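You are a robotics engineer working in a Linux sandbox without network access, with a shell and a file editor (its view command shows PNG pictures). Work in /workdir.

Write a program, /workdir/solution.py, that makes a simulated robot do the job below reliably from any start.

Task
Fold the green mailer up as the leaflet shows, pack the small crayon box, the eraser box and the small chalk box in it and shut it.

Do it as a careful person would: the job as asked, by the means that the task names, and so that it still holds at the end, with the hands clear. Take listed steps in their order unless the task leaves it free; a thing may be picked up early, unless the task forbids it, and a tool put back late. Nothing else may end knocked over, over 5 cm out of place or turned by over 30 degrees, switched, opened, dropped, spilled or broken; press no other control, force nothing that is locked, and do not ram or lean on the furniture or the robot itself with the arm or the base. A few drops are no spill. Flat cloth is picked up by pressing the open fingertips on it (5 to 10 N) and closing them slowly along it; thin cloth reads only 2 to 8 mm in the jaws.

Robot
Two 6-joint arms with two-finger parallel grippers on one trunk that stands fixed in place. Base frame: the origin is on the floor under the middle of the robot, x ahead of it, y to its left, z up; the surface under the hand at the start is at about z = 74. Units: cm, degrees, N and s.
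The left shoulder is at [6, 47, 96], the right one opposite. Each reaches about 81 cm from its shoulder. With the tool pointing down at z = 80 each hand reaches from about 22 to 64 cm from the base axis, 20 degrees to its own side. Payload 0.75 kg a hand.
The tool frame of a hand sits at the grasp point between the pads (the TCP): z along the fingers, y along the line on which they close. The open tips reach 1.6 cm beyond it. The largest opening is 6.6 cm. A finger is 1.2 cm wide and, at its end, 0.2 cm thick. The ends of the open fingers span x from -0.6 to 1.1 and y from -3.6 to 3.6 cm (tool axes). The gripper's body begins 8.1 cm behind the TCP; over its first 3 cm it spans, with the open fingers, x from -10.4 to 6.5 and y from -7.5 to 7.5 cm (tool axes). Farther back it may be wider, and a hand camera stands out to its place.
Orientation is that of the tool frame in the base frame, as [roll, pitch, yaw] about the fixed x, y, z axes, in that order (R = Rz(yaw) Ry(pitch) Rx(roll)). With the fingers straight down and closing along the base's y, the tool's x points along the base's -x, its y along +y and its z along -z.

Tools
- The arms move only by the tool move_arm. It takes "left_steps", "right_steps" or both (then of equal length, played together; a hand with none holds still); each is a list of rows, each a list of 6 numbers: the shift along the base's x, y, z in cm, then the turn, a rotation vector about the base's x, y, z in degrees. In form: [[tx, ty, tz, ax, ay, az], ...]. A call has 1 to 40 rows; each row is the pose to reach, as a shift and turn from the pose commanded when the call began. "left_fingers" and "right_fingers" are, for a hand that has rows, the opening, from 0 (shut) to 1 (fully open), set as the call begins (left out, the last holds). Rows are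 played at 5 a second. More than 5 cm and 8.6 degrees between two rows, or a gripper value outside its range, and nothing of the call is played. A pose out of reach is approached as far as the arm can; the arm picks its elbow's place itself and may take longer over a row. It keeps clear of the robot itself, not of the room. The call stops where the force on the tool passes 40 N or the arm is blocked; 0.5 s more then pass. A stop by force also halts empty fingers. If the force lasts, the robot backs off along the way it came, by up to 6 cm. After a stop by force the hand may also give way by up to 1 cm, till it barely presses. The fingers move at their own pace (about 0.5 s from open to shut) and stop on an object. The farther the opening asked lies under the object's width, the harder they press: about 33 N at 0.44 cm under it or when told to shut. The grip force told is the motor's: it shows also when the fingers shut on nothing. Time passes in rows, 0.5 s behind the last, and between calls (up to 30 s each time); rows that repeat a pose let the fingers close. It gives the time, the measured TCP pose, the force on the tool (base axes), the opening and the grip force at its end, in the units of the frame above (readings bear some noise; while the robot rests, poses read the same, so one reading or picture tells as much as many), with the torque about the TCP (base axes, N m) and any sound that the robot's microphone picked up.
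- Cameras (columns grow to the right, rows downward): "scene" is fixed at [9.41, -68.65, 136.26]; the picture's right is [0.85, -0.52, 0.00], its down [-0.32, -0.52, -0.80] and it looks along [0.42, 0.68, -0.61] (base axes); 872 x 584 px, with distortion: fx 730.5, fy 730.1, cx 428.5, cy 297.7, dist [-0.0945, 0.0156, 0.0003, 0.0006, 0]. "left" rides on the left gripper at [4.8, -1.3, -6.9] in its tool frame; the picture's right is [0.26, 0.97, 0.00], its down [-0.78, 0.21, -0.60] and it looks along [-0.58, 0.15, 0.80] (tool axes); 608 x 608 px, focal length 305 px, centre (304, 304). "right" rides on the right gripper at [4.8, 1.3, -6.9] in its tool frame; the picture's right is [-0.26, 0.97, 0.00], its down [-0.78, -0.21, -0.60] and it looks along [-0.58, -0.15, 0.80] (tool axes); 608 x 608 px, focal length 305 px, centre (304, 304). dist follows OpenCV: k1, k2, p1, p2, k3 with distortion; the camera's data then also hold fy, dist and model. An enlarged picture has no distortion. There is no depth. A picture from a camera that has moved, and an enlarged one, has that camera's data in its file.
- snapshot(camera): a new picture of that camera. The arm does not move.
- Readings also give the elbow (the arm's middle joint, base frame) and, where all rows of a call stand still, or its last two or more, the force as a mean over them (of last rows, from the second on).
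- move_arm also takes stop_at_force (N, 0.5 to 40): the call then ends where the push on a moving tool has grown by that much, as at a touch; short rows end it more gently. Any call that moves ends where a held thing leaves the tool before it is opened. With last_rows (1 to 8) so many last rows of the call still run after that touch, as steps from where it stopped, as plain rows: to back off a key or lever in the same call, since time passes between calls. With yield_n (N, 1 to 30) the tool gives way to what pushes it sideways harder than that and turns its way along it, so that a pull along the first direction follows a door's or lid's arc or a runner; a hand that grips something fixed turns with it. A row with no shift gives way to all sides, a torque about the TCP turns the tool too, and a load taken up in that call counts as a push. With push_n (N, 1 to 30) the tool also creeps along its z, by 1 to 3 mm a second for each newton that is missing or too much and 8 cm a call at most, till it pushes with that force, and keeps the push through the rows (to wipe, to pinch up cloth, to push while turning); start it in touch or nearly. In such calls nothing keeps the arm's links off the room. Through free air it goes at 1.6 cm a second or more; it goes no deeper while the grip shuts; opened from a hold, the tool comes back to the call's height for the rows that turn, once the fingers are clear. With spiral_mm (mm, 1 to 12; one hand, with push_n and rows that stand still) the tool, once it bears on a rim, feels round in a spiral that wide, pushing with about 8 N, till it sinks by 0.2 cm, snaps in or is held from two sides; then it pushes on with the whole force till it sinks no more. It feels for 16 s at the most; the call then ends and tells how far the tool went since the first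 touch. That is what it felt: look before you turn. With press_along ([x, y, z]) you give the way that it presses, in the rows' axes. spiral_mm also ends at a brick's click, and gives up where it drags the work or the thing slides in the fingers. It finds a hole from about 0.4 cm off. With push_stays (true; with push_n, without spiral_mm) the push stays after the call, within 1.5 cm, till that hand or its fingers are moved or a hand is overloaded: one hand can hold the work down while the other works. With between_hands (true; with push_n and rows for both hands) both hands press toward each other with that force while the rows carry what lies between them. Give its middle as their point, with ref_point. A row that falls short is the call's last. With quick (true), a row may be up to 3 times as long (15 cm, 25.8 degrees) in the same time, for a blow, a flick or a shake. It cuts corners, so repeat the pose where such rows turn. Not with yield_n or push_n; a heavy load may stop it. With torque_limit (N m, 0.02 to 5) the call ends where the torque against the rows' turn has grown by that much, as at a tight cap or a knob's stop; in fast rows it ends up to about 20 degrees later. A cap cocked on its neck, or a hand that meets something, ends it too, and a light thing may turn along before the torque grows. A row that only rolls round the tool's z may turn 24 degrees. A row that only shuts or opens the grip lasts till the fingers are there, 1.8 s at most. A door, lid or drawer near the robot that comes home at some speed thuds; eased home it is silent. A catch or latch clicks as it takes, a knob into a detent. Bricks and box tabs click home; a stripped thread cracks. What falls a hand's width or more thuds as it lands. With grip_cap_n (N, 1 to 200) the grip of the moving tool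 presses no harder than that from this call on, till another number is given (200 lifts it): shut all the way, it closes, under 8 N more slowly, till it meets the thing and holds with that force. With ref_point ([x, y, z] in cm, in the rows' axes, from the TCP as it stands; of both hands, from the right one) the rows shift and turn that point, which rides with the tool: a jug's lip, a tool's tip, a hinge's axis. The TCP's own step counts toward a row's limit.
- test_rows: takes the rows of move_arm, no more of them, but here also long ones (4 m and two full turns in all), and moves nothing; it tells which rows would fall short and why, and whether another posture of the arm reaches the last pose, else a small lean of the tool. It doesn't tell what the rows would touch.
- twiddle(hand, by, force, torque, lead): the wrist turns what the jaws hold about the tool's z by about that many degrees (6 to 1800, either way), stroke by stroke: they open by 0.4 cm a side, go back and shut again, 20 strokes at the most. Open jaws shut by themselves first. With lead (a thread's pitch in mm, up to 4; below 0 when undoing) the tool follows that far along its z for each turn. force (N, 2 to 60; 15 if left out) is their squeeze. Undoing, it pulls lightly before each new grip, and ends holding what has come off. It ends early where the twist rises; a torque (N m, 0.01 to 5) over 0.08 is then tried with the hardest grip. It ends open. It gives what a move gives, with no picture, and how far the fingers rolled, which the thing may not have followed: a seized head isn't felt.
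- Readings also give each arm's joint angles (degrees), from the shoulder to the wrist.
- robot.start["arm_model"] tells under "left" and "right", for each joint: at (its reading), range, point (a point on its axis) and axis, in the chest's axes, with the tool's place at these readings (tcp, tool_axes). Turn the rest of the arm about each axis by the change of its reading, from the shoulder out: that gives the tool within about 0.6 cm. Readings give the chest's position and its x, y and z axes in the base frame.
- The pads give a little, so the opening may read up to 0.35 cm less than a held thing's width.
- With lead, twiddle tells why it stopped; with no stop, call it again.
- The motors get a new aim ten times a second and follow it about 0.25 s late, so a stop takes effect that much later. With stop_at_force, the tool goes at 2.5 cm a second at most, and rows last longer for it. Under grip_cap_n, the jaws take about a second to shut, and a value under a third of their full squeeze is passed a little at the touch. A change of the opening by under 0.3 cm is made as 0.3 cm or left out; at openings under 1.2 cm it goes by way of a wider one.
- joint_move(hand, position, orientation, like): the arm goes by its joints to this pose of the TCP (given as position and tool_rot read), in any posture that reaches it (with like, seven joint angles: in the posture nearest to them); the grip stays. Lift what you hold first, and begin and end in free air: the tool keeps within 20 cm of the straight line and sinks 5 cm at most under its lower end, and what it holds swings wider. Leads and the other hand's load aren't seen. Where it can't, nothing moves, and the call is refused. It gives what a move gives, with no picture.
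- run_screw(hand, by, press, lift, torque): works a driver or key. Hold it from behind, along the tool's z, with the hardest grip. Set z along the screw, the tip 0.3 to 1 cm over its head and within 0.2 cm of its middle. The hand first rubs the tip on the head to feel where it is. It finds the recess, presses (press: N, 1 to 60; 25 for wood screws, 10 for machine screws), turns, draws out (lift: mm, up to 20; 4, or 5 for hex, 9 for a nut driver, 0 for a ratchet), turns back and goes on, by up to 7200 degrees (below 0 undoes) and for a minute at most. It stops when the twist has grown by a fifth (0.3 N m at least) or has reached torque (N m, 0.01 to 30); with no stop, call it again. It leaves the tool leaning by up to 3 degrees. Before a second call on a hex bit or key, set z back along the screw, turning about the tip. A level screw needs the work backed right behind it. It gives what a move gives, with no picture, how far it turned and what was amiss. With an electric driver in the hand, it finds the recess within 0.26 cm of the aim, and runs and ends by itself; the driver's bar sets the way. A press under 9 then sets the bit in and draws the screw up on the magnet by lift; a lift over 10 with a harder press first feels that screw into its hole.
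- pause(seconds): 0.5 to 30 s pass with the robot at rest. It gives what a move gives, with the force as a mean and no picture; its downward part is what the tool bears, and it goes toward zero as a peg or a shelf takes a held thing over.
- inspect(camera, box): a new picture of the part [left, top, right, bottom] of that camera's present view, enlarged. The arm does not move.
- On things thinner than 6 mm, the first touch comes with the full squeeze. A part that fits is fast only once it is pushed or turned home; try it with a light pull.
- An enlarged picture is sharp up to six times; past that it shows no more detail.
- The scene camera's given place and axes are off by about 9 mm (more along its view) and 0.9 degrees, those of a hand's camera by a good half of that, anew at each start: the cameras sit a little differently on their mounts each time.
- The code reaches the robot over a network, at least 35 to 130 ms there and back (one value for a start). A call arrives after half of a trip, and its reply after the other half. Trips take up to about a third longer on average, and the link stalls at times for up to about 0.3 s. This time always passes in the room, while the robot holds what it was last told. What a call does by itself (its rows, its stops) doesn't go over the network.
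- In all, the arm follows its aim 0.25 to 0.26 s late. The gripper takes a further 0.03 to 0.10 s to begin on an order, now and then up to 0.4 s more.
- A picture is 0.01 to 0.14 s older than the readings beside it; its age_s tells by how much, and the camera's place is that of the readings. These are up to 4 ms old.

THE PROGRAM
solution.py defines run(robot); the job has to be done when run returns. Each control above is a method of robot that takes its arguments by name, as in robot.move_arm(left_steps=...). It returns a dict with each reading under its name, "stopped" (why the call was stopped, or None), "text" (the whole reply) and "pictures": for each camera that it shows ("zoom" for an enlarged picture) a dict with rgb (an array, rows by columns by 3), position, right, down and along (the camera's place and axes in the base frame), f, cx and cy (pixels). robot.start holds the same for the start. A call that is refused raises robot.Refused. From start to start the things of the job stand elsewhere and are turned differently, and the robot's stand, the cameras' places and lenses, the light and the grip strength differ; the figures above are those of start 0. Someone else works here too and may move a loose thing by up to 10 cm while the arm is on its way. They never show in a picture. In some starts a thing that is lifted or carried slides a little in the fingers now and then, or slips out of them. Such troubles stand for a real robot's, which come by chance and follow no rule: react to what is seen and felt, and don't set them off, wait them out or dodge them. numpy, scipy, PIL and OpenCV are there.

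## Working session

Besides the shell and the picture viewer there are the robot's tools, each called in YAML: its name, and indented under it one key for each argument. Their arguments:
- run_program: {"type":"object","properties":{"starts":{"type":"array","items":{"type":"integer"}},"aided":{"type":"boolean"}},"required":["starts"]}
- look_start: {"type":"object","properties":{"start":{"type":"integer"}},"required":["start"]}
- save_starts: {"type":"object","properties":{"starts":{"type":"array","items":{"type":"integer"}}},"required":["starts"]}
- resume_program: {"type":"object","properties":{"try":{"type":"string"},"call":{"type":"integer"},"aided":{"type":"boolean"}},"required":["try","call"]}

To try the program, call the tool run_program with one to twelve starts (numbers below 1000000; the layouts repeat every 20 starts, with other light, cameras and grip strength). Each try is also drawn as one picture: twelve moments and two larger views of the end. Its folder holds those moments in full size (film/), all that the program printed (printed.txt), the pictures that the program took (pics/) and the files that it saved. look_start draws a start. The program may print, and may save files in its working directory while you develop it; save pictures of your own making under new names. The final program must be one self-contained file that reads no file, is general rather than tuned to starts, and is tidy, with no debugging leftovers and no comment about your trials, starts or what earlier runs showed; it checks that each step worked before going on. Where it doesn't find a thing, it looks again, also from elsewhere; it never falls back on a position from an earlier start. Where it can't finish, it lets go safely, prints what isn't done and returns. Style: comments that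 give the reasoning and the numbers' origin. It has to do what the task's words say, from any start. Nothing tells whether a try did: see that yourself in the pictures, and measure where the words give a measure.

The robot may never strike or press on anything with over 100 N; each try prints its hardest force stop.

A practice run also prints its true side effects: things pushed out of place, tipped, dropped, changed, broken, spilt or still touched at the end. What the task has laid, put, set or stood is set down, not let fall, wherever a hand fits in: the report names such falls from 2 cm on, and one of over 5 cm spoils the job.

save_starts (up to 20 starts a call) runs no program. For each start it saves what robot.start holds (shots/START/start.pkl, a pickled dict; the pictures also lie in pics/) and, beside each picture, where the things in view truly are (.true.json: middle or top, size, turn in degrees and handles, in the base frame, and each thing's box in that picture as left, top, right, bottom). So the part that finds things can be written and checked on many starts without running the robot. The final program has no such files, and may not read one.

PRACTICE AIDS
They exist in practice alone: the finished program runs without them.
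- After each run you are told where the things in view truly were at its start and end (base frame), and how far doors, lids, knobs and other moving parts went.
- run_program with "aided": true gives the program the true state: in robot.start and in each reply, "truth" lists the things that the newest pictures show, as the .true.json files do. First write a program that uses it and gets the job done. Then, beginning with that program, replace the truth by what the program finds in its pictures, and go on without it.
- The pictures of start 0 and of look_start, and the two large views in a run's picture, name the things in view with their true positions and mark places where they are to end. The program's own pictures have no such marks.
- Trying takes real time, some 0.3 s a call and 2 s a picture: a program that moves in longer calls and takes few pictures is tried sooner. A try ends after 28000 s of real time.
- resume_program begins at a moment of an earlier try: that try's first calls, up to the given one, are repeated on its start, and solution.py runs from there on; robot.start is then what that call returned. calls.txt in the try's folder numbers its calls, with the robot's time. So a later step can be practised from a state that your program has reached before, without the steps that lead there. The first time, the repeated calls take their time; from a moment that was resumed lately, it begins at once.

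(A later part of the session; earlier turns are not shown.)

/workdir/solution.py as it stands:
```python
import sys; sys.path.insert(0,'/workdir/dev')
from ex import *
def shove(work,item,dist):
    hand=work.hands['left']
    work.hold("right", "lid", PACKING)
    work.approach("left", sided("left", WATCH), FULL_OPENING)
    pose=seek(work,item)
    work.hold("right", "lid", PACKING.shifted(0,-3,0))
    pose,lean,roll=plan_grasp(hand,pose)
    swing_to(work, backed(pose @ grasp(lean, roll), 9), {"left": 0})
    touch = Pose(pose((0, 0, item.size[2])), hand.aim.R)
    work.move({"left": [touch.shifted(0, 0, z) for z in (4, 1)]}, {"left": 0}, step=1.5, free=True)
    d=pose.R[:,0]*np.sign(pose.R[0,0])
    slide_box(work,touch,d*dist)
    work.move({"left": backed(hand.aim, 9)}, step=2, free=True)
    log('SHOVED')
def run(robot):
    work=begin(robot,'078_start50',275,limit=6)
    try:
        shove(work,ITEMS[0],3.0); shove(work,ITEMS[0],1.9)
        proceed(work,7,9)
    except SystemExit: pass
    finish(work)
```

resume_program:
  try: "078_start50"
  call: 275
  aided: true

```text
start 50: the program ran to its end; ended at 858 s after 140 calls; force stops 0; side effects: kit mailer lid is still touched; picture: runs/080_start50/film.png
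truly, at the start (base frame, cm): green mailer middle [29.8, -20.5, 74.1], turned -75.0 degrees; small crayon box middle [41.5, 9.4, 75.2], turned -133.0 degrees; green mailer inside top [30.2, -20.4, 74.3], turned -75.0 degrees; eraser box middle [35.6, 15.6, 75.2], turned -133.0 degrees; small chalk box middle [30.1, 21.4, 75.2], turned -133.0 degrees; green mailer back wall middle [37.7, -18.5, 74.1], turned to -0.0 degrees (shut 90.0, open 0.0); green mailer right back ear middle [40.3, -29.4, 74.1], turned to 0.0 degrees (shut 90.0, open 0.0); green mailer right outer wall middle [32.9, -32.4, 74.1], turned to -0.0 degrees (shut 90.0, open 0.0); green mailer right lid wing middle [47.9, -26.5, 74.1], turned to 0.0 degrees (shut 90.0, open 0.0); green mailer lid middle [45.3, -16.5, 74.1], turned to -0.0 degrees (shut 90.0, open 0.0); supply tray middle [35.6, 15.6, 74.5], turned -136.0 degrees; green mailer right wall top middle [33.7, -35.5, 74.1], turned to -0.0 degrees (shut 90.0, open 0.0); green mailer right inner wall middle [34.5, -38.6, 74.1], turned to -0.0 degrees (shut 90.0, open 0.0); green mailer front wall middle [22.1, -22.5, 74.1], turned to 0.0 degrees (shut 90.0, open 0.0); green mailer right front ear middle [25.0, -33.4, 74.1], turned to -0.0 degrees (shut 90.0, open 0.0); green mailer left back ear middle [34.7, -7.7, 74.1], turned to 0.0 degrees (shut 90.0, open 0.0)
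truly, at the end (base frame, cm): green mailer middle [33.2, -8.7, 74.1], turned -106.0 degrees; small crayon box middle [33.4, -8.6, 75.1], turned -16.0 degrees; green mailer inside top [33.6, -8.8, 74.3], turned -106.0 degrees; eraser box middle [32.1, -13.6, 75.1], turned -15.0 degrees; small chalk box middle [34.8, -3.9, 75.1], turned -16.0 degrees; green mailer right lid wing middle [35.1, -20.0, 85.0], turned to 0.0 degrees (shut 90.0, open 0.0); green mailer right wall top middle [30.7, -17.4, 79.9], turned to 93.5 degrees (shut 90.0, open 0.0); green mailer right inner wall middle [30.8, -17.0, 77.1], turned to 85.8 degrees (shut 90.0, open 0.0); green mailer right outer wall middle [30.6, -17.7, 77.1], turned to 89.5 degrees (shut 90.0, open 0.0); green mailer lid middle [37.9, -10.1, 84.9], turned to 1.6 degrees (shut 90.0, open 0.0); green mailer back wall middle [38.1, -10.1, 77.1], turned to 90.4 degrees (shut 90.0, open 0.0); supply tray middle [35.6, 15.6, 74.5], turned -136.0 degrees; green mailer tuck flap middle [37.7, -10.0, 92.5], turned to -0.0 degrees (shut 90.0, open 0.0); green mailer left wall top middle [35.7, 0.0, 79.9], turned to 93.9 degrees (shut 90.0, open 0.0); green mailer left lid wing middle [40.8, -0.2, 85.0], turned to 0.1 degrees (shut 90.0, open 0.0); green mailer left front ear middle [32.9, 0.8, 76.9], turned to 89.4 degrees (shut 90.0, open 0.0)
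truly, parts that move: green mailer back wall turns from 90 (shut) to 0 (open) degrees: -0 at the start, -0 to 90.5 on the way, 90.4 at the end; green mailer right back ear turns from 90 (shut) to 0 (open) degrees: 0 at the start, 0 to 89.4 on the way, 89.4 at the end; green mailer right outer wall turns from 90 (shut) to 0 (open) degrees: -0 at the start, -0 to 89.5 on the way, 89.5 at the end; green mailer right lid wing turns from 90 (shut) to 0 (open) degrees: 0 at the start, 0 to 0.1 on the way, 0 at the end; green mailer lid turns from 90 (shut) to 0 (open) degrees: -0 at the start, -0 to 2.2 on the way, 1.6 at the end; green mailer right wall top turns from 90 (shut) to 0 (open) degrees: -0 at the start, -0 to 93.8 on the way, 93.5 at the end; green mailer right inner wall turns from 90 (shut) to 0 (open) degrees: -0 at the start, -0 to 85.8 on the way, 85.8 at the end; green mailer front wall turns from 90 (shut) to 0 (open) degrees: 0 at the start, 0 to 89.8 on the way, 89.8 at the end
Trouble at 'pack the eraser box': the eraser box had to be slid away from its neighbour
```

```bash
cd /workdir; dev/lg 170 080 50 | head -110
```

```text
080_start50
[276] hold:139 r e[-0.1 0.1 0.2] F[-1 3 1] w0.2 earFL=89 outerL=90 topL=94 innerL=85 earBR=89 outerR=90 topR=94 innerR=86 mailer(32.9,-8.5,74.2,-106,0)
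[277] shove:6 front=89 back=90 earFR=89
[279] LOOK shove:6 2 384 0.93 moved [-0.1 0] 0 off [0.37 -0.44] -0.9 {'topR': (82, 94), 'innerR': (94, 86)}
[281] seek eraser box [36.52 15.23 74.38] 135.72 0.99
[282] hold:139 r e[-0.2 0 0.2] F[-4 2 0] w0.2 mailer(33.3,-11.6,74.2,-106,0)
[283] swing_to:28
[285] slide_box:70 l e[0.1 0.1 0.4] F[-3 -5 6] w0.0 
[286] slide_box:74 l e[0.1 0.1 0.4] F[-3 -5 6] w0.0
[287] slide_box:74 l e[0.1 0.1 0.4] F[-1 -2 6] w0.0 
[288] slide_box:75 l e[0.1 0.1 0.1] F[0 3 -3] w0.0 
[289] SHOVED
[290] hold:139 r e[-0.1 0.1 0.2] F[3 -1 3] w0.2 mailer(33.1,-8.9,74.1,-106,0)
[293] LOOK shove:6 2 382 0.94 moved [0.1 -0.1] 0 off [0.36 -0.47] -0.9 {'earFR': (82, 89), 'topR': (81, 94), 'innerR': (94, 86)}
[295] seek eraser box [38.08 13.67 74.35] 135.52 0.99
[296] hold:139 r e[-0.1 0 0.2] F[-3 2 -1] w0.2 mailer(33.1,-11.8,74.2,-106,0)
[299] slide_box:70 l e[0.1 0.2 0.5] F[-3 -5 5] w0.0
[300] slide_box:74 l e[0.1 0.1 0.4] F[-4 -6 6] w0.0
[301] slide_box:74 l e[0.1 0.1 0.4] F[-3 -6 6] w0.0 
[302] slide_box:75 l e[0.1 0.1 0.1] F[1 1 -3] w0.0 
[303] SHOVED
[303] STEP 7 pack the eraser box
[304] hold:139 r e[-0.1 0 0.2] F[3 -3 4] w0.2 mailer(33.2,-8.8,74.2,-106,0)
[307] LOOK pack:209 2 390 0.94 moved [0.1 0] 0 off [0.33 -0.48] -1.2 {'earFR': (81, 89), 'topR': (80, 94), 'innerR': (94, 86)}
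[309] seek eraser box [39.05 12.46 74.4] 135.45 1.00
[310] hold:139 r e[-0.1 0.1 0.2] F[-2 3 0] w0.2 mailer(33.3,-13.7,74.2,-106,0)
[312] pick 3.50 [0.13 0.01 0.05] 0.85 0.97 off [0.75 -0.46 0.06] -0.7
[312] gaps 0.30 5.00
[314] slide_box:70 l e[0.1 0.2 0.4] F[0 0 6] w0.0 
[315] slide_box:74 l e[0.2 0.4 0.3] F[2 5 1] w0.0
[316] slide_box:74 l e[0.1 0.4 0.3] F[1 5 0] w0.0 
[317] slide_box:75 l e[0 0.1 -0.1] F[0 0 -2] w0.0 
[318] TROUBLE the eraser box had to be slid away from its neighbour
[319] open_and_leave:108 r e[0.1 0.1 0.1] F[-1 2 -2] w2.5 
[321] LOOK recover:162 1 186 0.71 moved [0.1 0.6] 1 off [0.95 -0.6] -0.0 {'front': (90, 90), 'back': (98, 90), 'lid': (-5, 1), 'tuck': (-2, 0), 'earFR': (79, 89), 'topR':
[325] LOOK recover:164 3 742 0.91 moved [0 -0.6] -1 off [0.35 -0.48] -1.0 {'earFL': (82, 89), 'earBL': (79, 89), 'topL': (83, 94), 'innerL': (93, 85), 'earBR': (78, 89), 
[329] LOOK hold:129 3 785 0.88 moved [0 0.1] 0 off [0.47 -0.48] -0.6 {'topL': (82, 94), 'earFR': (80, 89), 'earBR': (78, 89), 'topR': (72, 94), 'innerR': (96, 86)}
[331] shut_on_card:113 r e[0 0 -0.1] F[1 -2 1] w0.17 
[332] hold:135 r e[-0.1 0.3 0.3] F[2 1 7] w0.17 
[333] hold:139 r e[0 0.3 0.2] F[4 -1 4] w0.17 mailer(33.4,-8.8,74.2,-107,0)
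[336] LOOK pack:209 2 361 0.95 moved [-0.2 0.2] -1 off [0.34 -0.47] -1.1 {'earFR': (80, 89), 'earBR': (77, 89), 'topR': (72, 94), 'innerR': (97, 86)}
[338] seek eraser box [38.01 13.76 74.43] 135.80 0.95
[339] hold:139 r e[-0.2 0.1 0.2] F[-2 1 0] w0.17 mailer(33.0,-11.6,74.2,-106,0)
[341] pick 3.50 [0.13 0.24 -0.04] 0.37 0.98 off [0.65 -0.42 -0.01] -0.8
[341] gaps 1.80 5.00
[343] pick 0 [-0.05 -0.03 -0.06] 0.15 0.98 off [0.7 -0.44 -0.07] -0.7
[345] pick 0 [0.01 -0.03 -0.03] -0.15 0.98 off [0.71 -0.41 -0.1] -0.8
[347] pick:109 l e[0.1 0.2 0.1] F[-1 -3 1] w4.12 
[348] take:198 eraser(37.2,14.1,81.1,-133,0)
[349] swing_to:28
[350] hold:139 r e[-0.1 0.3 0.2] F[4 -3 6] w0.17 mailer(33.3,-8.9,74.2,-106,0)
[351] in hand [-0.01 -0.04 -0.16] [-0.72 -0.03 0.05] 0.98
[352] lay_in:155 eraser(32.2,-13.0,82.6,-16,15)
[353] lay_in:157 l e[0.1 0 0] F[-6 -5 1] w4.12 eraser(32.3,-13.4,78.4,-16,14)
[354] lay_in:159 l e[0.1 -0.1 0] F[-8 -6 2] w4.12 eraser(32.3,-13.3,75.9,-16,14)
[355] lay_in:160 l e[0.2 0 0.2] F[-7 -5 3] w4.12 
[356] lay_in:162 l e[0.2 0 0.2] F[-3 -4 0] w4.62 eraser(32.4,-13.5,75.1,-15,0)
[361] inside [('eraser box', 1180, array([2.3, 6.8])), ('chalk box', 0, 0), ('crayon box', 0, 0)]
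[361] STEP 8 pack the chalk box
[364] LOOK pack:209 2 393 0.92 moved [-0.1 0.1] -1 off [0.43 -0.46] -0.5 {'earFR': (79, 89), 'earBR': (77, 89), 'topR': (71, 94), 'innerR': (97, 86)}
[366] seek chalk box [31.16 21.14 74.48] 135.93 1.00
[368] pick 3.50 [0.15 0.19 -0.04] -0.06 1.00 off [0.81 -0.29 0.04] -1.1
[368] gaps 5.00 5.00
[370] pick 0 [0.01 0.07 -0.09] -0.06 1.00 off [0.76 -0.33 -0.06] -1.2
[372] pick 0 [-0.02 0 -0.06] 0.39 1.00 off [0.77 -0.35 -0.12] -0.8
[374] pick:109 l e[0.1 0 0] F[0 1 1] w3.52 
[375] take:198 chalk(30.1,21.5,81.2,-133,0)
[376] swing_to:28 mailer(33.5,-8.5,74.1,-107,0)
[377] in hand [-0.02 -0.07 -0.03] [-0.92 -0.15 0.21] 1.00
[378] lay_in:155 chalk(34.9,-3.9,82.7,-16,15)
[379] lay_in:157 l e[0 0 0.1] F[-5 -4 0] w3.52 chalk(35.3,-3.9,78.6,-16,14)
[380] lay_in:159 l e[0.1 0 0.1] F[-6 -5 1] w3.52 chalk(35.2,-4.0,76.0,-16,14)
[381] lay_in:160 l e[0 -0.1 0] F[3 1 2] w3.52 chalk(35.2,-3.9,75.5,-17,14)
[382] lay_in:162 l e[-0.1 0 0] F[-1 -1 1] w4.03 chalk(35.2,-3.8,75.1,-17,0)
[387] inside [('eraser box', 1195, array([2.3, 6.8])), ('chalk box', 1500, array([-6.8, -3.2])), ('crayon box', 0, 0)]
[387] STEP 9 pack the crayon box
[390] LOOK pack:209 2 379 0.92 moved [-0.1 0] 0 off [0.34 -0.47] -0.6 {'earFR': (79, 89), 'earBR': (77, 89), 'topR': (71, 94), 'innerR': (97, 86)}
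[392] seek crayon box [42.41 8.9 74.46] 135.70 0.73
[393] hold:139 r e[-0.3 0.1 0.2] F[-2 2 1] w0.17 mailer(33.0,-18.1,74.1,-106,0)
[395] pick 3.50 [0.08 0.29 -0.05] 0.12 0.98 off [0.55 -0.64 0.01] -1.2
[395] gaps 5.00 5.00
[397] pick 0 [0.04 0 -0.08] -0.12 0.98 off [0.52 -0.61 -0.07] -1.3
[399] pick 0 [-0.04 0 -0.04] 0.31 0.99 off [0.54 -0.64 -0.11] -1.0
[401] pick:109 l e[0.2 0.1 0.2] F[2 5 -1] w4.92 
[402] take:198 crayon(41.6,9.4,81.2,-134,0)
[403] swing_to:28
[404] hold:139 r e[-0.1 0.2 0.2] F[5 -2 5] w0.17 mailer(33.1,-8.9,74.2,-106,0)
[405] in hand [-0.01 -0.1 -0.03] [-0.25 -0.4 -0.07] 0.98
[406] lay_in:155 crayon(33.3,-8.6,82.5,-16,5)
[407] lay_in:157 l e[0.1 -0.1 0] F[-6 -4 0] w4.92 crayon(33.4,-8.7,79.3,-16,3)
[408] lay_in:159 l e[0 -0.1 0] F[-6 -6 2] w4.92 crayon(33.4,-8.5,76.7,-16,0)
[409] lay_in:160 l e[0.1 -0.2 0] F[-7 -5 2] w4.92 crayon(33.4,-8.6,76.3,-16,1)
[410] lay_in:162 l e[0.2 -0.1 0] F[-5 -3 1] w5.42 crayon(33.3,-8.6,75.1,-16,0)
[415] inside [('eraser box', 1041, array([2.5, 6.9])), ('chalk box', 1467, array([-6.8, -3.3])), ('crayon box', 1836, array([-2.8, 2.2]))]
[415] END 321s cpu 9 {'move_arm': array([99 , 279.69]), 'snapshot': array([41 , 32.86])}
```

```bash
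cd /workdir; python3 dev/build.py; awk 'length>128{print FILENAME": "FNR": "$0}' src/*.py | grep -v ' log(' ; grep -n -i -E 'trial|start [0-9]|run [0-9]|earlier run|debug|TODO' solution.py; grep -n 'print(' solution.py
```

```text
unused ['run']
undefined []
twice set()
1961 lines; long: [(784, 132), (857, 132), (1320, 132), (1743, 131)]
src/e_rig.py: 104:         return {s: [self.hands[s].aim.toward(t[done], k) for k in (0.33, 0.67)] + t[done:] for s, t in ways.items() if done < count}
src/f_survey.py: 33:     fit = Fit([view], blank, {}, [1e-3] * 6, doubt, reaches=(48, 32, 24, 16, 10, 6, 4, 3) if doubt[1] > 1 else (16, 10, 6, 4, 3))
src/f_survey.py: 68:         hand.tip_in_camera, share = find_fingertips(views, (hand.mount @ nudge(hand.errors[12:])).inv() @ NOMINAL_TIP, hand.opening)
src/i_sides.py: 71:     return sided(side, finger_at((x, -1.8 - (finger > 0) * roll / 18, z), ry(lean) @ rz(-roll) @ CAM_BACK, opening, (finger, 0, 0)))
src/k_pack.py: 155:         work.go({"left": [Pose((*beside.p[:2], goal.p[2] + over), beside.R), raised(goal, over).shifted(0, -0.2, 0)]}, free=True)
src/k_pack.py: 186:     shown = {item: sample(ItemViews(item, [view], work.cast, 18).votes[0], view.project(work.box(grid))) > 0.5 for item in ITEMS}
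src/k_pack.py: 233:         tops = {item: t[np.abs(t - np.median(t, 0))[:, 0] < item.size[0]] for item, t in look_inside(work).items() if len(t) > 300}
461:                trial = np.r_[x[:i], value, x[i + 1:]]
462:                if (s := score(trial)) > best:
463:                    x, best = trial, s
1276:        todo = [wall for wall in EAR_PATHS if work.angles[ear_name(wall, side)] < 55]
1277:        if not todo:
1282:        for wall in todo:
1941:            print(f"Trouble at '{name}': {trouble}")
1951:        print("The hands may not be clear:", trouble)
1952:    print("Not done:", "; ".join(name for name, *_ in steps))
1960:    print("The mailer is folded, packed and shut.")
```

```bash
cd /workdir; sed -n 1,420p solution.py
```

```text
"""Folds a roll-end mailer as its leaflet shows, packs three small boxes in it and shuts it.

The mailer is modelled as rigid panels on creases, and that model is fitted to the green outline in the
cameras' pictures before and after each fold. The flat blank also serves as a gauge for the arms' and the
cameras' errors. Creases spring back, so each one is folded beyond its angle and held till it has set.
"""
import re
from collections import namedtuple
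from contextlib import suppress
from copy import copy
from itertools import product

import cv2
import numpy as np
from scipy.ndimage import binary_opening, map_coordinates
from scipy.optimize import least_squares, minimize

# ----------------------------------------------------------------------------------------------
# Poses (cm, degrees) and the arms' kinematics
# ----------------------------------------------------------------------------------------------

TABLE = 74.0
SIDE = {"left": 1, "right": -1}
OTHER = {"left": "right", "right": "left"}
FULL_OPENING = 6.6


def vec(*x):
    return np.array(x, float)


def unit(v):
    v = np.asarray(v, float)
    return v / (np.linalg.norm(v) + 1e-12)


def rot(v):
    return cv2.Rodrigues(np.radians(np.asarray(v, float)))[0]


def rotvec(R):
    """Rotation vector in degrees (OpenCV's own rounds small turns to nothing)."""
    v = vec(R[2, 1] - R[1, 2], R[0, 2] - R[2, 0], R[1, 0] - R[0, 1]) / 2
    s, c = np.linalg.norm(v), (np.trace(R) - 1) / 2
    if c < -0.99:
        return np.degrees(cv2.Rodrigues(R)[0].ravel())
    return np.degrees(v * (np.arctan2(s, c) / s if s > 1e-9 else 1.0))


def rx(a):
    return rot([a, 0, 0])


def ry(a):
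    return rot([0, a, 0])


def rz(a):
    return rot([0, 0, a])


def wrap(a):
    return (a + 180) % 360 - 180


def sin(a):
    return np.sin(np.radians(a))


def cos(a):
    return np.cos(np.radians(a))


class Pose:
    """A place p and axes R; `a @ b` chains poses, `a(points)` carries points over."""

    def __init__(self, p=(0, 0, 0), R=None):
        self.p = np.array(p, float)
        self.R = np.eye(3) if R is None else R

    def __matmul__(self, other):
        return Pose(self.p + self.R @ other.p, self.R @ other.R)

    def __call__(self, points):
        return np.asarray(points, float) @ self.R.T + self.p

    def inv(self):
        return Pose(-self.R.T @ self.p, self.R.T)

    def shifted(self, *d):
        return Pose(self.p + np.ravel(d), self.R)

    def toward(self, other, t):
        return Pose(self.p + t * (other.p - self.p), rot(t * rotvec(other.R @ self.R.T)) @ self.R)

    def gap(self, other):
        return np.linalg.norm(other.p - self.p), np.linalg.norm(rotvec(other.R @ self.R.T))

    @property
    def yaw(self):
        return np.degrees(np.arctan2(self.R[1, 0], self.R[0, 0]))


def near(a, b, distance, angle):
    return np.all(np.less(a.gap(b), (distance, angle)))


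def nudge(x):
    return Pose(x[:3], rot(x[3:6]))


DOWN = np.diag([-1.0, 1.0, -1.0])

# Link lengths and joint ranges are those of robot.start["arm_model"]: the upper arm goes 30 cm up
# and 6 cm ahead, the forearm is 30 cm long, the TCP lies 20 cm beyond the wrist.
UPPER_ARM = vec(6, 0, 30)
FOREARM, HAND = 30.0, 20.0
TOOL_AXES = ry(90)


def shoulder(side):
    return vec(6, 47 * SIDE[side], 96)


def forward(side, q):
    """TCP pose for the six joint angles; the left arm's yaw and roll joints are mirrored."""
    m = -SIDE[side]
    R = rz(m * q[0]) @ ry(q[1])
    p = shoulder(side) + R @ UPPER_ARM
    R = R @ ry(q[2] - 90) @ rx(m * q[3])
    p = p + R[:, 0] * FOREARM
    R = R @ ry(q[4]) @ rx(m * q[5])
    return Pose(p + R[:, 0] * HAND, R @ TOOL_AXES)


def wrist_distance(side, pose):
    return np.linalg.norm(pose.p - HAND * pose.R[:, 2] - shoulder(side))


def inverse(side, pose):
    """Joint angles for a TCP pose, elbow up and wrist bent downward; stretched if out of reach."""
    m = -SIDE[side]
    w = pose.p - HAND * pose.R[:, 2] - shoulder(side)
    a, d = np.linalg.norm(UPPER_ARM), np.linalg.norm(w)
    crank = np.degrees(np.arctan2(UPPER_ARM[0], UPPER_ARM[2]))
    at_shoulder = np.degrees(np.arccos(np.clip((a * a + d * d - FOREARM ** 2) / (2 * a * d), -1, 1)))
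    at_elbow = np.degrees(np.arccos(np.clip((a * a + FOREARM ** 2 - d * d) / (2 * a * FOREARM), -1, 1)))
    q0 = np.degrees(np.arctan2(w[1], w[0]))
    q1 = 90 - np.degrees(np.arctan2(w[2], np.hypot(w[0], w[1]))) - at_shoulder - crank
    q2 = 180 - at_elbow + crank
    W = (rz(q0) @ ry(q1 + q2 - 90)).T @ pose.R @ TOOL_AXES.T
    q3, q4, q5 = np.degrees([np.arctan2(W[1, 0], -W[2, 0]), np.arccos(np.clip(W[0, 0], -1, 1)),
                             np.arctan2(W[0, 1], W[0, 2])])
    return vec(m * q0, q1, q2, m * q3, q4, m * q5)


# ----------------------------------------------------------------------------------------------
# The mailer: rigid panels on creases
# ----------------------------------------------------------------------------------------------
# The die cut was measured on rectified pictures of the flat blank. Mailer axes: origin in the
# middle of the bottom, x to the right, y toward the lid, z up. L and R are the sides x < 0, x > 0.

CARD = 0.28


def die_cut():
    panels = {}

    def add(name, parent, pivot, axis, outline):
        a = np.array(outline, float)
        if np.sum(a[:, 0] * np.roll(a[:, 1], -1) - a[:, 1] * np.roll(a[:, 0], -1)) < 0:
            a = a[::-1]
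        panels[name] = dict(parent=parent, pivot=vec(*pivot, 0), axis=vec(*axis, 0), outline=a)

    def both(half):
        return half + [(-x, y) for x, y in half[::-1] if x]

    add("bottom", None, (0, 0), (1, 0), both([(9.3, -5.15), (9.3, 5.15)]))
    add("front", "bottom", (0, -5.15), (-1, 0),
        both([(0, -9.78), (0.6, -9.93), (1.0, -10.35), (1.12, -10.84), (9.0, -10.84), (9.0, -5.15)]))
    add("back", "bottom", (0, 5.15), (1, 0), both([(9.0, 5.15), (9.0, 10.96)]))
    add("lid", "back", (0, 10.96), (1, 0), both([(8.26, 10.96), (8.26, 20.93)]))
    add("tuck", "lid", (0, 20.93), (1, 0),
        both([(7.78, 20.93), (7.78, 23.9), (7.62, 24.7), (7.2, 25.38), (6.48, 25.9), (5.65, 26.07)]))
    ear = [(9.0, 5.47), (13.33, 5.47), (13.73, 5.9), (13.73, 9.08), (11.27, 10.52), (9.0, 10.66)]
    wing = [(8.26, 11.24), (9.0, 11.33), (9.82, 11.67), (10.56, 12.18), (11.51, 13.11), (12.56, 14.51),
            (13.14, 15.47), (13.14, 18.5), (8.26, 20.25)]
    for end, s in (("L", -1), ("R", 1)):
        for name, parent, outline in (
                ("earF", "front", [(x, -y) for x, y in ear]),
                ("earB", "back", ear),
                ("outer", "bottom", [(9.3, -5.15), (10, -5.27), (15.14, -5.27), (15.14, 5.27), (10, 5.27), (9.3, 5.15)]),
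                ("top", "outer" + end, [(15.14, -4.85), (15.81, -4.83), (15.81, 4.83), (15.14, 4.85)]),
                ("inner", "top" + end, [(15.81, -4.83), (21.35, -4.54), (21.35, 4.54), (15.81, 4.83)]),
                ("wing", "lid", wing)):
            add(name + end, parent, (s * outline[0][0], 0), (0, -s), [(s * x, y) for x, y in outline])
    return panels


PANELS = die_cut()
NAMES = list(PANELS)


def folded(angles):
    """For each panel, the pose that takes its flat coordinates to the mailer's at these crease angles."""
    poses = {}
    for name, panel in PANELS.items():
        R = rot(panel["axis"] * angles.get(name, 0.0))
        turn = Pose(panel["pivot"] - R @ panel["pivot"], R)
        poses[name] = poses[panel["parent"]] @ turn if panel["parent"] else turn
    return poses


def within(outline, xy):
    x, y = xy[:, :1], xy[:, 1:2]
    a, b = outline, np.roll(outline, -1, 0)
    crossing = (b[:, 0] - a[:, 0]) * (y - a[:, 1]) / (b[:, 1] - a[:, 1] + 1e-12) + a[:, 0]
    return (((a[:, 1] > y) != (b[:, 1] > y)) & (x < crossing)).sum(1) % 2 == 1


def ray_hits(poses, eye, rays):
    """How far along each ray (1 = its end) each panel is met; inf where it is missed."""
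    hits = np.full((len(rays), len(NAMES)), np.inf)
    for i, name in enumerate(NAMES):
        o, d = poses[name].inv()(eye), rays @ poses[name].R
        s = -o[2] / np.where(np.abs(d[:, 2]) < 1e-9, 1e-9, d[:, 2])
        met = (s > 0) & within(PANELS[name]["outline"], o[:2] + s[:, None] * d[:, :2])
        hits[met, i] = s[met]
    return hits


def edge_samples(step):
    """Rows of (panel number, x, y, direction) along all panel edges."""
    rows = []
    for i, name in enumerate(NAMES):
        a = PANELS[name]["outline"]
        for p, q in zip(a, np.roll(a, -1, 0)):
            n = int(round(np.linalg.norm(q - p) / step))
            rows += [[i, *(p + (q - p) * (k + 0.5) / n), *unit(q - p)] for k in range(n)]
    return np.array(rows)


def carried_by():
    """[i, j] is true where crease j moves panel i."""
    table = np.zeros((len(NAMES), len(NAMES)), bool)
    for i, name in enumerate(NAMES):
        while PANELS[name]["parent"]:
            table[i, NAMES.index(name)] = True
            name = PANELS[name]["parent"]
    return table


EDGES = edge_samples(0.4)
CARRIED = carried_by()


# ----------------------------------------------------------------------------------------------
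# Pictures
# ----------------------------------------------------------------------------------------------

SHRINK = 4


class View:
    """A picture with its camera's pose (x right, y down, z ahead)."""

    def __init__(self, picture):
        u, _, v = np.linalg.svd(np.array([picture["right"], picture["down"], picture["along"]], float).T)
        self.pose = Pose(picture["position"], u @ v)
        self.f = vec(picture["f"], picture.get("fy", picture["f"]))
        self.centre = vec(picture["cx"], picture["cy"]) - 0.5
        self.dist = picture.get("dist")
        self.rgb = np.asarray(picture["rgb"])
        # The tint is the log ratio of red and of blue to green; the 12 grey levels keep the grain of
        # dark parts out of it. `green` is about 0.4 on the card and about 0 on the table in any light.
        soft = cv2.GaussianBlur(self.rgb.astype(np.float32), (0, 0), 0.7)
        self.tint = np.log((soft[..., ::2] + 12) / (soft[..., 1:2] + 12))
        self.green = -self.tint.max(2)
        self.bright = soft.max(2)
        # Against the light the card is nearly black, yet still green when pooled with its dark neighbours.
        dark = (self.bright < 24).astype(np.float32)[..., None]
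        pooled = cv2.GaussianBlur(np.dstack([self.rgb * dark, dark]), (0, 0), 2.5)
        red, green, blue = np.moveaxis(pooled[..., :3] + pooled[..., 3:] + 1e-6, 2, 0)
        self.green = np.where(dark[..., 0], np.maximum(self.green, np.log(green / np.maximum(red, blue)) - 0.1), self.green)
        self.not_green = self.rgb[..., ::2].mean(2, dtype=np.float32)
        # +1 on card, -1 where there is surely none, 0 on dark things: the robot may hide card there.
        self.vote = np.where(self.green > 0.2, 1, np.where((self.green < 0.1) & (self.bright > 90), -1, 0)).astype(np.float32)
        self.coarse = cv2.resize(self.vote, None, fx=1 / SHRINK, fy=1 / SHRINK, interpolation=cv2.INTER_AREA)

    def depth(self, points):
        return (points - self.pose.p) @ self.pose.R[:, 2]

    def project(self, points):
        d = (points - self.pose.p) @ self.pose.R
        xy = d[..., :2] / np.maximum(d[..., 2:], 1e-3)
        if self.dist is not None:
            r2 = np.minimum(np.sum(xy * xy, -1, keepdims=True), 1.5)
            xy = xy * (1 + self.dist[0] * r2 + self.dist[1] * r2 * r2)
        return xy * self.f + self.centre

    def shows(self, points, rim=4):
        uv = self.project(points)
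        size = vec(*self.rgb.shape[1::-1])
        return (self.depth(points) > 2) & np.all((uv > rim) & (uv < size - 1 - rim), -1)


def sample(image, uv, outside=0.0):
    return map_coordinates(image, [uv[..., 1], uv[..., 0]], order=1, cval=outside)


def sharpest_rise(image, uv, normal, offset):
    """Sub-pixel place of the rise in `image` within 2.5 px of the offset along the normal."""
    e = np.arange(-2.5, 2.6, 0.5)
    profile = sample(image, uv[:, None] + (offset[:, None] + e)[..., None] * normal[:, None])
    rise = np.maximum(np.diff(profile, axis=1), 0) ** 2 + 1e-6
    return offset + rise @ (e[1:] - 0.25) / rise.sum(1)


def contour(view, poses):
    """Points on the panels' edges as the view sees them: panel, place, pixel, outward normal in the
    picture, and how far along the ray just outside of the edge another panel lies (1 = at the edge)."""
    panel = EDGES[:, 0].astype(int)
    R = np.array([poses[n].R for n in NAMES])[panel]
    P = np.einsum("nij,nj->ni", R[:, :, :2], EDGES[:, 1:3]) + np.array([poses[n].p for n in NAMES])[panel]
    along = np.einsum("nij,nj->ni", R[:, :, :2], EDGES[:, 3:5])
    out = np.cross(along, P - view.pose.p)
    out *= (np.sign(np.sum(out * np.cross(along, R[:, :, 2]), 1)) / np.linalg.norm(out, axis=1))[:, None]
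    P = P + R[:, :, 2] * (CARD / 2 * np.sign(np.sum(out * R[:, :, 2], 1)))[:, None]
    seen = view.shows(P)
    panel, P, along, out = panel[seen], P[seen], along[seen], out[seen]
    uv = view.project(P)
    normal = (view.project(P + 0.01 * along) - uv)[:, ::-1] * [1, -1]
    outward = np.sign(np.sum(normal * (view.project(P + 0.01 * out) - uv), 1))
    normal *= (outward / (np.linalg.norm(normal, axis=1) + 1e-12))[:, None]
    hits = ray_hits(poses, view.pose.p, P + 0.3 * out - view.pose.p)
    hits[np.arange(len(P)), panel] = np.inf
    return panel, P, uv, normal, hits.min(1, initial=np.inf)


def overlap(views, pose, angles):
    """The sum of the views' votes inside the mailer's silhouette: a coarse but far-reaching measure of fit."""
    panels = [(pose @ p)(np.pad(PANELS[n]["outline"], ((0, 0), (0, 1)))) for n, p in folded(angles).items()]
    total = 0.0
    for view in views:
        mask = np.zeros(view.coarse.shape, np.uint8)
        for P in panels:
            d = view.depth(P) - 1
            if d.min() < 0:
                P = [c for p, q, a, b in zip(P, np.roll(P, -1, 0), d, np.roll(d, -1))
                     for c in [p] * int(a > 0) + [p + (q - p) * a / (a - b + 1e-9)] * int(a * b < 0)]
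            if len(P) > 2:
                uv = (view.project(np.array(P)) + 0.5) / SHRINK - 0.5
                cv2.fillPoly(mask, [np.round(uv * 16).astype(np.int32)], 1, shift=4)
        total += view.coarse[mask > 0].sum()
    return total


def seek_outline(view, uv, normal, reach):
    """Offsets along the normals to where green gives way to something lit that is not green.
    Dark things don't count: they may be a finger in front of the card."""
    step = 0.5 if reach < 8 else 1.0
    s = np.arange(-reach - 4, reach + 4.01, step)
    k = int(3 / step)
    line = uv[:, None] + s[None, :, None] * normal[:, None]
    green, bright = sample(view.green, line), sample(view.bright, line)
    card = np.cumsum(np.clip((green - 0.1) / 0.15, 0, 1), 1)
    behind = np.cumsum(np.clip((0.25 - green) / 0.15, 0, 1) * np.clip((bright - 45) / 25, 0, 1), 1)
    j = np.arange(k, len(s) - k - 1)
    score = np.minimum(card[:, j] - card[:, j - k], behind[:, j + k] - behind[:, j]) / k
    best = np.argmax(score - 0.3 * np.abs(s[j]) / reach, 1)
    found = score[np.arange(len(uv)), best] > 0.6
    return sharpest_rise(view.not_green, uv, normal, s[j][best] + step / 2), found


class Fit:
    """Draws the model onto the green outline in some views, by Gauss-Newton steps with a narrowing search.
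    Unknown are the mailer's pose, a correction of each camera and the named creases; the `doubt`s
    are their standard deviations beforehand (cm, degrees)."""

    def __init__(self, views, pose, angles, doubt, camera_doubt, crease_doubt=None, reaches=(24, 16, 10, 6, 4, 3)):
        self.views, self.pose, self.angles = views, pose, dict(angles)
        self.creases = list(crease_doubt or {})
        spread = np.r_[doubt, np.tile(np.repeat(camera_doubt, 3), len(views)), [crease_doubt[n] for n in self.creases]]
        prior = np.diag(1 / spread ** 2)
        x = np.zeros(len(spread))
        for reach in reaches:
            J, r, self.panel, self.against = self.measure(reach)
            scale = max(0.7, reach / 5)
            dx = np.zeros(len(x))
            for widen in (3, 2, 1, 1, 1):
                # Neighbouring edge points share their errors, so each counts as twice as noisy.
                w = 1 / (1 + ((r - J @ dx) / (scale * widen)) ** 2) / (2 * scale) ** 2
                information = (J * w[:, None]).T @ J + prior
                dx = np.linalg.solve(information, J.T @ (w * r) - prior @ x)
            x += dx
            self.apply(dx)
        self.covariance = np.linalg.inv(information)
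        self.panel = self.panel[np.abs(r - J @ dx) < 1.5]
        self.support = len(self.panel)
        self.agreement = self.support / (self.support + len(self.against) + 1)

    def measure(self, reach):
        """Derivatives, offsets and panels of the edge points found, and the panels of those that the picture denies."""
        poses = {n: self.pose @ p for n, p in folded(self.angles).items()}
        first_crease = 6 + 6 * len(self.views)
        rows, offsets, panels, against = [], [], [], []
        for k, view in enumerate(self.views):
            panel, P, uv, normal, behind = contour(view, poses)
            offset, found = seek_outline(view, uv, normal, reach)
            use = found & np.isinf(behind)
            wrong = (sample(view.vote, uv - 4 * normal) < 0) | (sample(view.vote, uv + 4 * normal) > 0)
            against.append(panel[wrong & ~found & np.isinf(behind)])
            panel, P, uv, normal = panel[use], P[use], uv[use], normal[use]
            G = np.stack([np.sum((view.project(P + 0.01 * e) - uv) * normal, 1) / 0.01 for e in np.eye(3)], 1)
            J = np.zeros((len(P), first_crease + len(self.creases)))
            J[:, :6] = np.c_[G, np.radians(np.cross(P - self.pose.p, G))]
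            J[:, 6 + 6 * k:12 + 6 * k] = -np.c_[G, np.radians(np.cross(P - view.pose.p, G))]
            for i, name in enumerate(self.creases):
                swing = np.cross(poses[name].R @ PANELS[name]["axis"], P - poses[name](PANELS[name]["pivot"]))
                J[:, first_crease + i] = CARRIED[panel, NAMES.index(name)] * np.radians(np.sum(swing * G, 1))
```

```bash
cd /workdir; sed -n 420,545p solution.py; cat src/f_survey.py
```

```text
                J[:, first_crease + i] = CARRIED[panel, NAMES.index(name)] * np.radians(np.sum(swing * G, 1))
            rows.append(J)
            offsets.append(offset[use])
            panels.append(panel)
        return np.vstack(rows), np.concatenate(offsets), np.concatenate(panels), np.concatenate(against)

    def apply(self, dx):
        def moved(pose, d):
            return Pose(pose.p + d[:3], rot(d[3:6]) @ pose.R)

        self.pose = moved(self.pose, dx)
        for k, view in enumerate(self.views):
            view.pose = moved(view.pose, dx[6 + 6 * k:])
        for name, d in zip(self.creases, dx[6 + 6 * len(self.views):]):
            self.angles[name] = self.angles.get(name, 0.0) + d


def on_table(x, y, yaw):
    return Pose((x, y, TABLE + CARD / 2), rz(yaw))


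def climb(views, pose, angles, creases):
    """Pattern search for the best overlap, over the pose on the table and the named creases. Each cm
    and degree of change has its price, so that what the views don't show stays as it was believed."""
    price = np.r_[8, 8, 2, np.full(len(creases), 0.5)]

    def state(x):
        return on_table(*pose.p[:2] + x[:2], pose.yaw + x[2]), {**angles, **{n: angles[n] + d for n, d in zip(creases, x[3:])}}

    def score(x):
        return overlap(views, *state(x)) - price @ np.abs(x)

    x = np.zeros(len(price))
    best = score(x)
    for size in (4, 4, 2, 2, 1, 1, 0.5):
        for i in range(len(x))[::-1]:
            if i >= 3 and size == 4:
                values = np.arange(0, 111, 10) - angles[creases[i - 3]]
            else:
                values = x[i] + vec(-2, -1, 1, 2) * size * (1 if i < 2 else 4)
            for value in values:
                trial = np.r_[x[:i], value, x[i + 1:]]
                if (s := score(trial)) > best:
                    x, best = trial, s
    return state(x)


def match(views, votes, height, outlines, yaws):
    """Lays the views' votes (+1 for, -1 against) on a 0.5 cm map at that height and tries the outlines
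    on it everywhere. Returns the best pose, and the share of the outlines that had a vote for it."""
    cell, x0, y0 = 0.5, -15.0, -85.0
    half = int(np.linalg.norm(np.vstack(outlines), axis=1).max() / cell) + 4
    Y, X = np.meshgrid(np.arange(y0, 75, cell), np.arange(x0, 100, cell))
    P = np.stack([X, Y, np.full_like(X, height)], -1)
    # At a grazing angle, upright things would smear far over the map.
    steep = [np.linalg.norm(P - v.pose.p, axis=2) < 2.5 * (v.pose.p[2] - height) for v in views]
    laid = np.array([ok * v.shows(P) * sample(vote, v.project(P)) for v, vote, ok in zip(views, votes, steep)], np.float32)
    total, best = np.clip(laid.sum(0), -1, 1), (-np.inf,)
    for yaw in yaws:
        shape = np.zeros((2 * half + 1, 2 * half + 1), np.uint8)
        for outline in outlines:
            corners = (outline @ rz(yaw)[:2, :2].T / cell + half)[:, ::-1]
            cv2.fillPoly(shape, [np.round(corners * 16).astype(np.int32)], 1, shift=4)
        rim = cv2.dilate(shape, np.ones((9, 9), np.uint8)) - shape
        _, score, _, (j, i) = cv2.minMaxLoc(cv2.matchTemplate(total, shape - np.float32(0.5) * rim, cv2.TM_CCORR))
        if score > best[0]:
            share = np.mean(laid[:, i:i + len(shape), j:j + len(shape)].max(0)[shape > 0] > 0)
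            best = (score, on_table(x0 + (i + half) * cell, y0 + (j + half) * cell, yaw), share)
    return best[1:]


def find_blank(views):
    votes = [np.where(v.green > 0.22, 1.0, -1.0 * (v.bright > 70)) for v in views]
    return match(views, votes, TABLE + CARD, [p["outline"] for p in PANELS.values()], range(-180, 180, 4))


def find_fingertips(views, tip, opening):
    """Corrects `tip`, the fingertips' pose in a hand camera's frame, on the open fingers' outline.
    The fingers are what stays dark in all views while the room behind them changes."""
    view = views[0]
    image = np.max([v.bright for v in views], 0)
    table = np.median(image[:200])
    t = np.linspace(0.15, 0.9, 14)[:, None]
    points, along, middle = [], [], []
    for s in (-1, 1):
        # Outline edges of a finger, triangulated from pictures at several openings: the 1 cm wide
        # end, and the first 2 cm of the inner far edge and of the outer near edge.
        for a, b in (((0.5, 0, 0), (-0.5, 0, 0)), ((-0.5, 0, 0), (-1.28, 0.21, -2)), ((0.46, 0.09, 0), (0.83, 0.94, -2))):
            a, b = ((vec(*c) + [0, opening / 2, 0]) * [1, s, 1] for c in (a, b))
            points.append(a + t * (b - a))
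            along.append(np.tile(unit(b - a), (len(t), 1)))
            middle.append(np.tile(vec(0, s * (opening / 2 + 0.3), -1.2), (len(t), 1)))
    points, along, middle = np.vstack(points), np.vstack(along), np.vstack(middle)

    def pixels(pose, P):
        d = pose(P)
        return d[:, :2] / d[:, 2:] * view.f + view.centre

    x = np.zeros(6)
    for reach in (18, 12, 8, 5, 3):
        pose = tip @ nudge(x)
        uv = pixels(pose, points)
        normal = (pixels(pose, points + 0.01 * along) - uv)[:, ::-1] * [1, -1]
        normal *= (np.sign(np.sum(normal * (uv - pixels(pose, middle)), 1)) / np.linalg.norm(normal, axis=1))[:, None]
        s = np.arange(-reach - 3, reach + 3.1)
        lit = np.clip((sample(image, uv[:, None] + s[None, :, None] * normal[:, None]) / table - 0.4) / 0.3, 0, 1)
        rise = lit[:, 4:] - lit[:, :-4]
        best = np.argmax(rise - 0.3 * np.abs(s[2:-2]) / reach, 1)
        found = rise[np.arange(len(uv)), best] > 0.5
        edge = uv + sharpest_rise(image, uv, normal, s[2:-2][best])[:, None] * normal

        def misfit(x):
            off = np.sum((pixels(tip @ nudge(x), points) - edge) * normal, 1)[found]
            return np.r_[off / max(1.0, reach / 5), x[:3] / 1.0, x[3:] / 0.4]

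        result = least_squares(misfit, x, loss="soft_l1")
        x = result.x
    return tip @ nudge(x), np.sum(np.abs(result.fun[:-6]) < 1.5) / len(points)


# ----------------------------------------------------------------------------------------------
# The hands: where they truly are, and how to get them where they should be
# ----------------------------------------------------------------------------------------------
# All planning is done for the "tip" pose: the tool's axes, with the origin in the middle between
# the very ends of the fingers.

from e_rig import *

# ----------------------------------------------------------------------------------------------
# Finding the blank, and learning the arms' errors on it
# ----------------------------------------------------------------------------------------------

FLAT_DOUBT = (2, 2, 0.01, 0.01, 0.01, 3)


def park(side):
    """High up and out of the other arm's way."""
    return Pose((27, 33 * SIDE[side], 102), DOWN)


def survey_poses(hand, centre):
    """Views of the blank that work all three wrist joints: (turn about the vertical, lean toward the
    hand's own side, lean toward the robot, height)."""
    s = SIDE[hand.side]
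    for turn, lean, back, height in ((0, 10, 0, 22), (-45, 15, -15, 15), (-90, 30, 0, 14), (-20, 50, -10, 12),
                                     (0, 30, 25, 14), (45, 25, 10, 12), (90, 25, 0, 14), (30, 15, -15, 17)):
        for more in range(0, 40, 3):
            R = rx(-s * min(lean + more, 55)) @ ry(-back) @ rz(s * turn) @ DOWN
            sight = R @ (-0.35, 0, 0.93)
            p = centre + sight / sight[2] * height + (0, 0.4 * s * more, 0)
            pose = Pose((np.clip(p[0], 27, 44), *p[1:]), R)
            if hand.reaches(pose):
                yield pose
                break


def sight_blank(view, blank, doubt):
    """The camera's pose over the blank, and its weights; None if too little of the outline fits."""
    fit = Fit([view], blank, {}, [1e-3] * 6, doubt, reaches=(48, 32, 24, 16, 10, 6, 4, 3) if doubt[1] > 1 else (16, 10, 6, 4, 3))
    if fit.support < 60 or fit.agreement < 0.6:
        return None
    turn = np.kron(np.eye(2), blank.R.T)
    # What the arm's model leaves unexplained is about 0.05 cm and 0.1 degrees.
    covariance = turn @ fit.covariance[6:12, 6:12] @ turn.T + np.diag([0.05] * 3 + [0.1] * 3) ** 2
    return blank.inv() @ view.pose, np.linalg.inv(np.linalg.cholesky(covariance))


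def survey(rig):
    """Returns the blank's pose; the hands and the scene camera then know their errors."""
    rig.move({s: [rig.hands[s].aim.shifted(0, 0, max(0, 100 - rig.hands[s].aim.p[2])), park(s)] for s in SIDE},
             fingers=dict.fromkeys(SIDE, FULL_OPENING), free=True)
    scene = rig.view("scene")
    blank, share = find_blank([scene])
    if share < 0.6:
        views = [scene]
        for side in SIDE:
            rig.move({side: Pose((40, 18 * SIDE[side], 106), ry(-15) @ DOWN)}, free=True)
            views.append(rig.view(side))
            rig.move({side: park(side)}, free=True)
        blank, share = find_blank(views)
    check(share > 0.5, "the flat mailer was not found")
    sightings = []
    for side in ("right", "left"):
        hand, views = rig.hands[side], []
        for pose in list(survey_poses(hand, blank((0, 4, 0)))):
            rig.move({side: pose}, free=True)
            views.append(rig.view(side))
            known = sum(s[0] == side for s in sightings)
            seen = sight_blank(views[-1], blank, (2, 4) if known < 3 else (0.7, 1))
            if seen:
                sightings.append((side, hand.joints, *seen))
                blank = calibrate(rig.hands, sightings, blank)
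            hand.aim = hand.tip
        hand.tip_in_camera, share = find_fingertips(views, (hand.mount @ nudge(hand.errors[12:])).inv() @ NOMINAL_TIP, hand.opening)
        hand.aim = hand.tip
        log(side, "views", len(views), sum(s[0] == side for s in sightings), "fingers", share, (hand.mount @ nudge(hand.errors[12:]) @ hand.tip_in_camera).p, "errors", hand.errors)
        rig.move({side: park(side)}, free=True)
        check(sum(s[0] == side for s in sightings) >= 4 and share > 0.4, f"the {side} hand's camera could not be gauged")
    check(sight_blank(scene, blank, (1.0, 1.01)), "the scene camera could not be gauged")
    rig.scene = scene.pose
    again = Fit([rig.view("scene")], blank, {}, FLAT_DOUBT, (0.01, 0.01))
    log("blank", blank.p, blank.yaw, "again", again.agreement, again.pose.gap(blank))
    check(again.agreement > 0.7 and near(again.pose, blank, 0.3, 1), "the mailer was moved meanwhile")
    return blank
```

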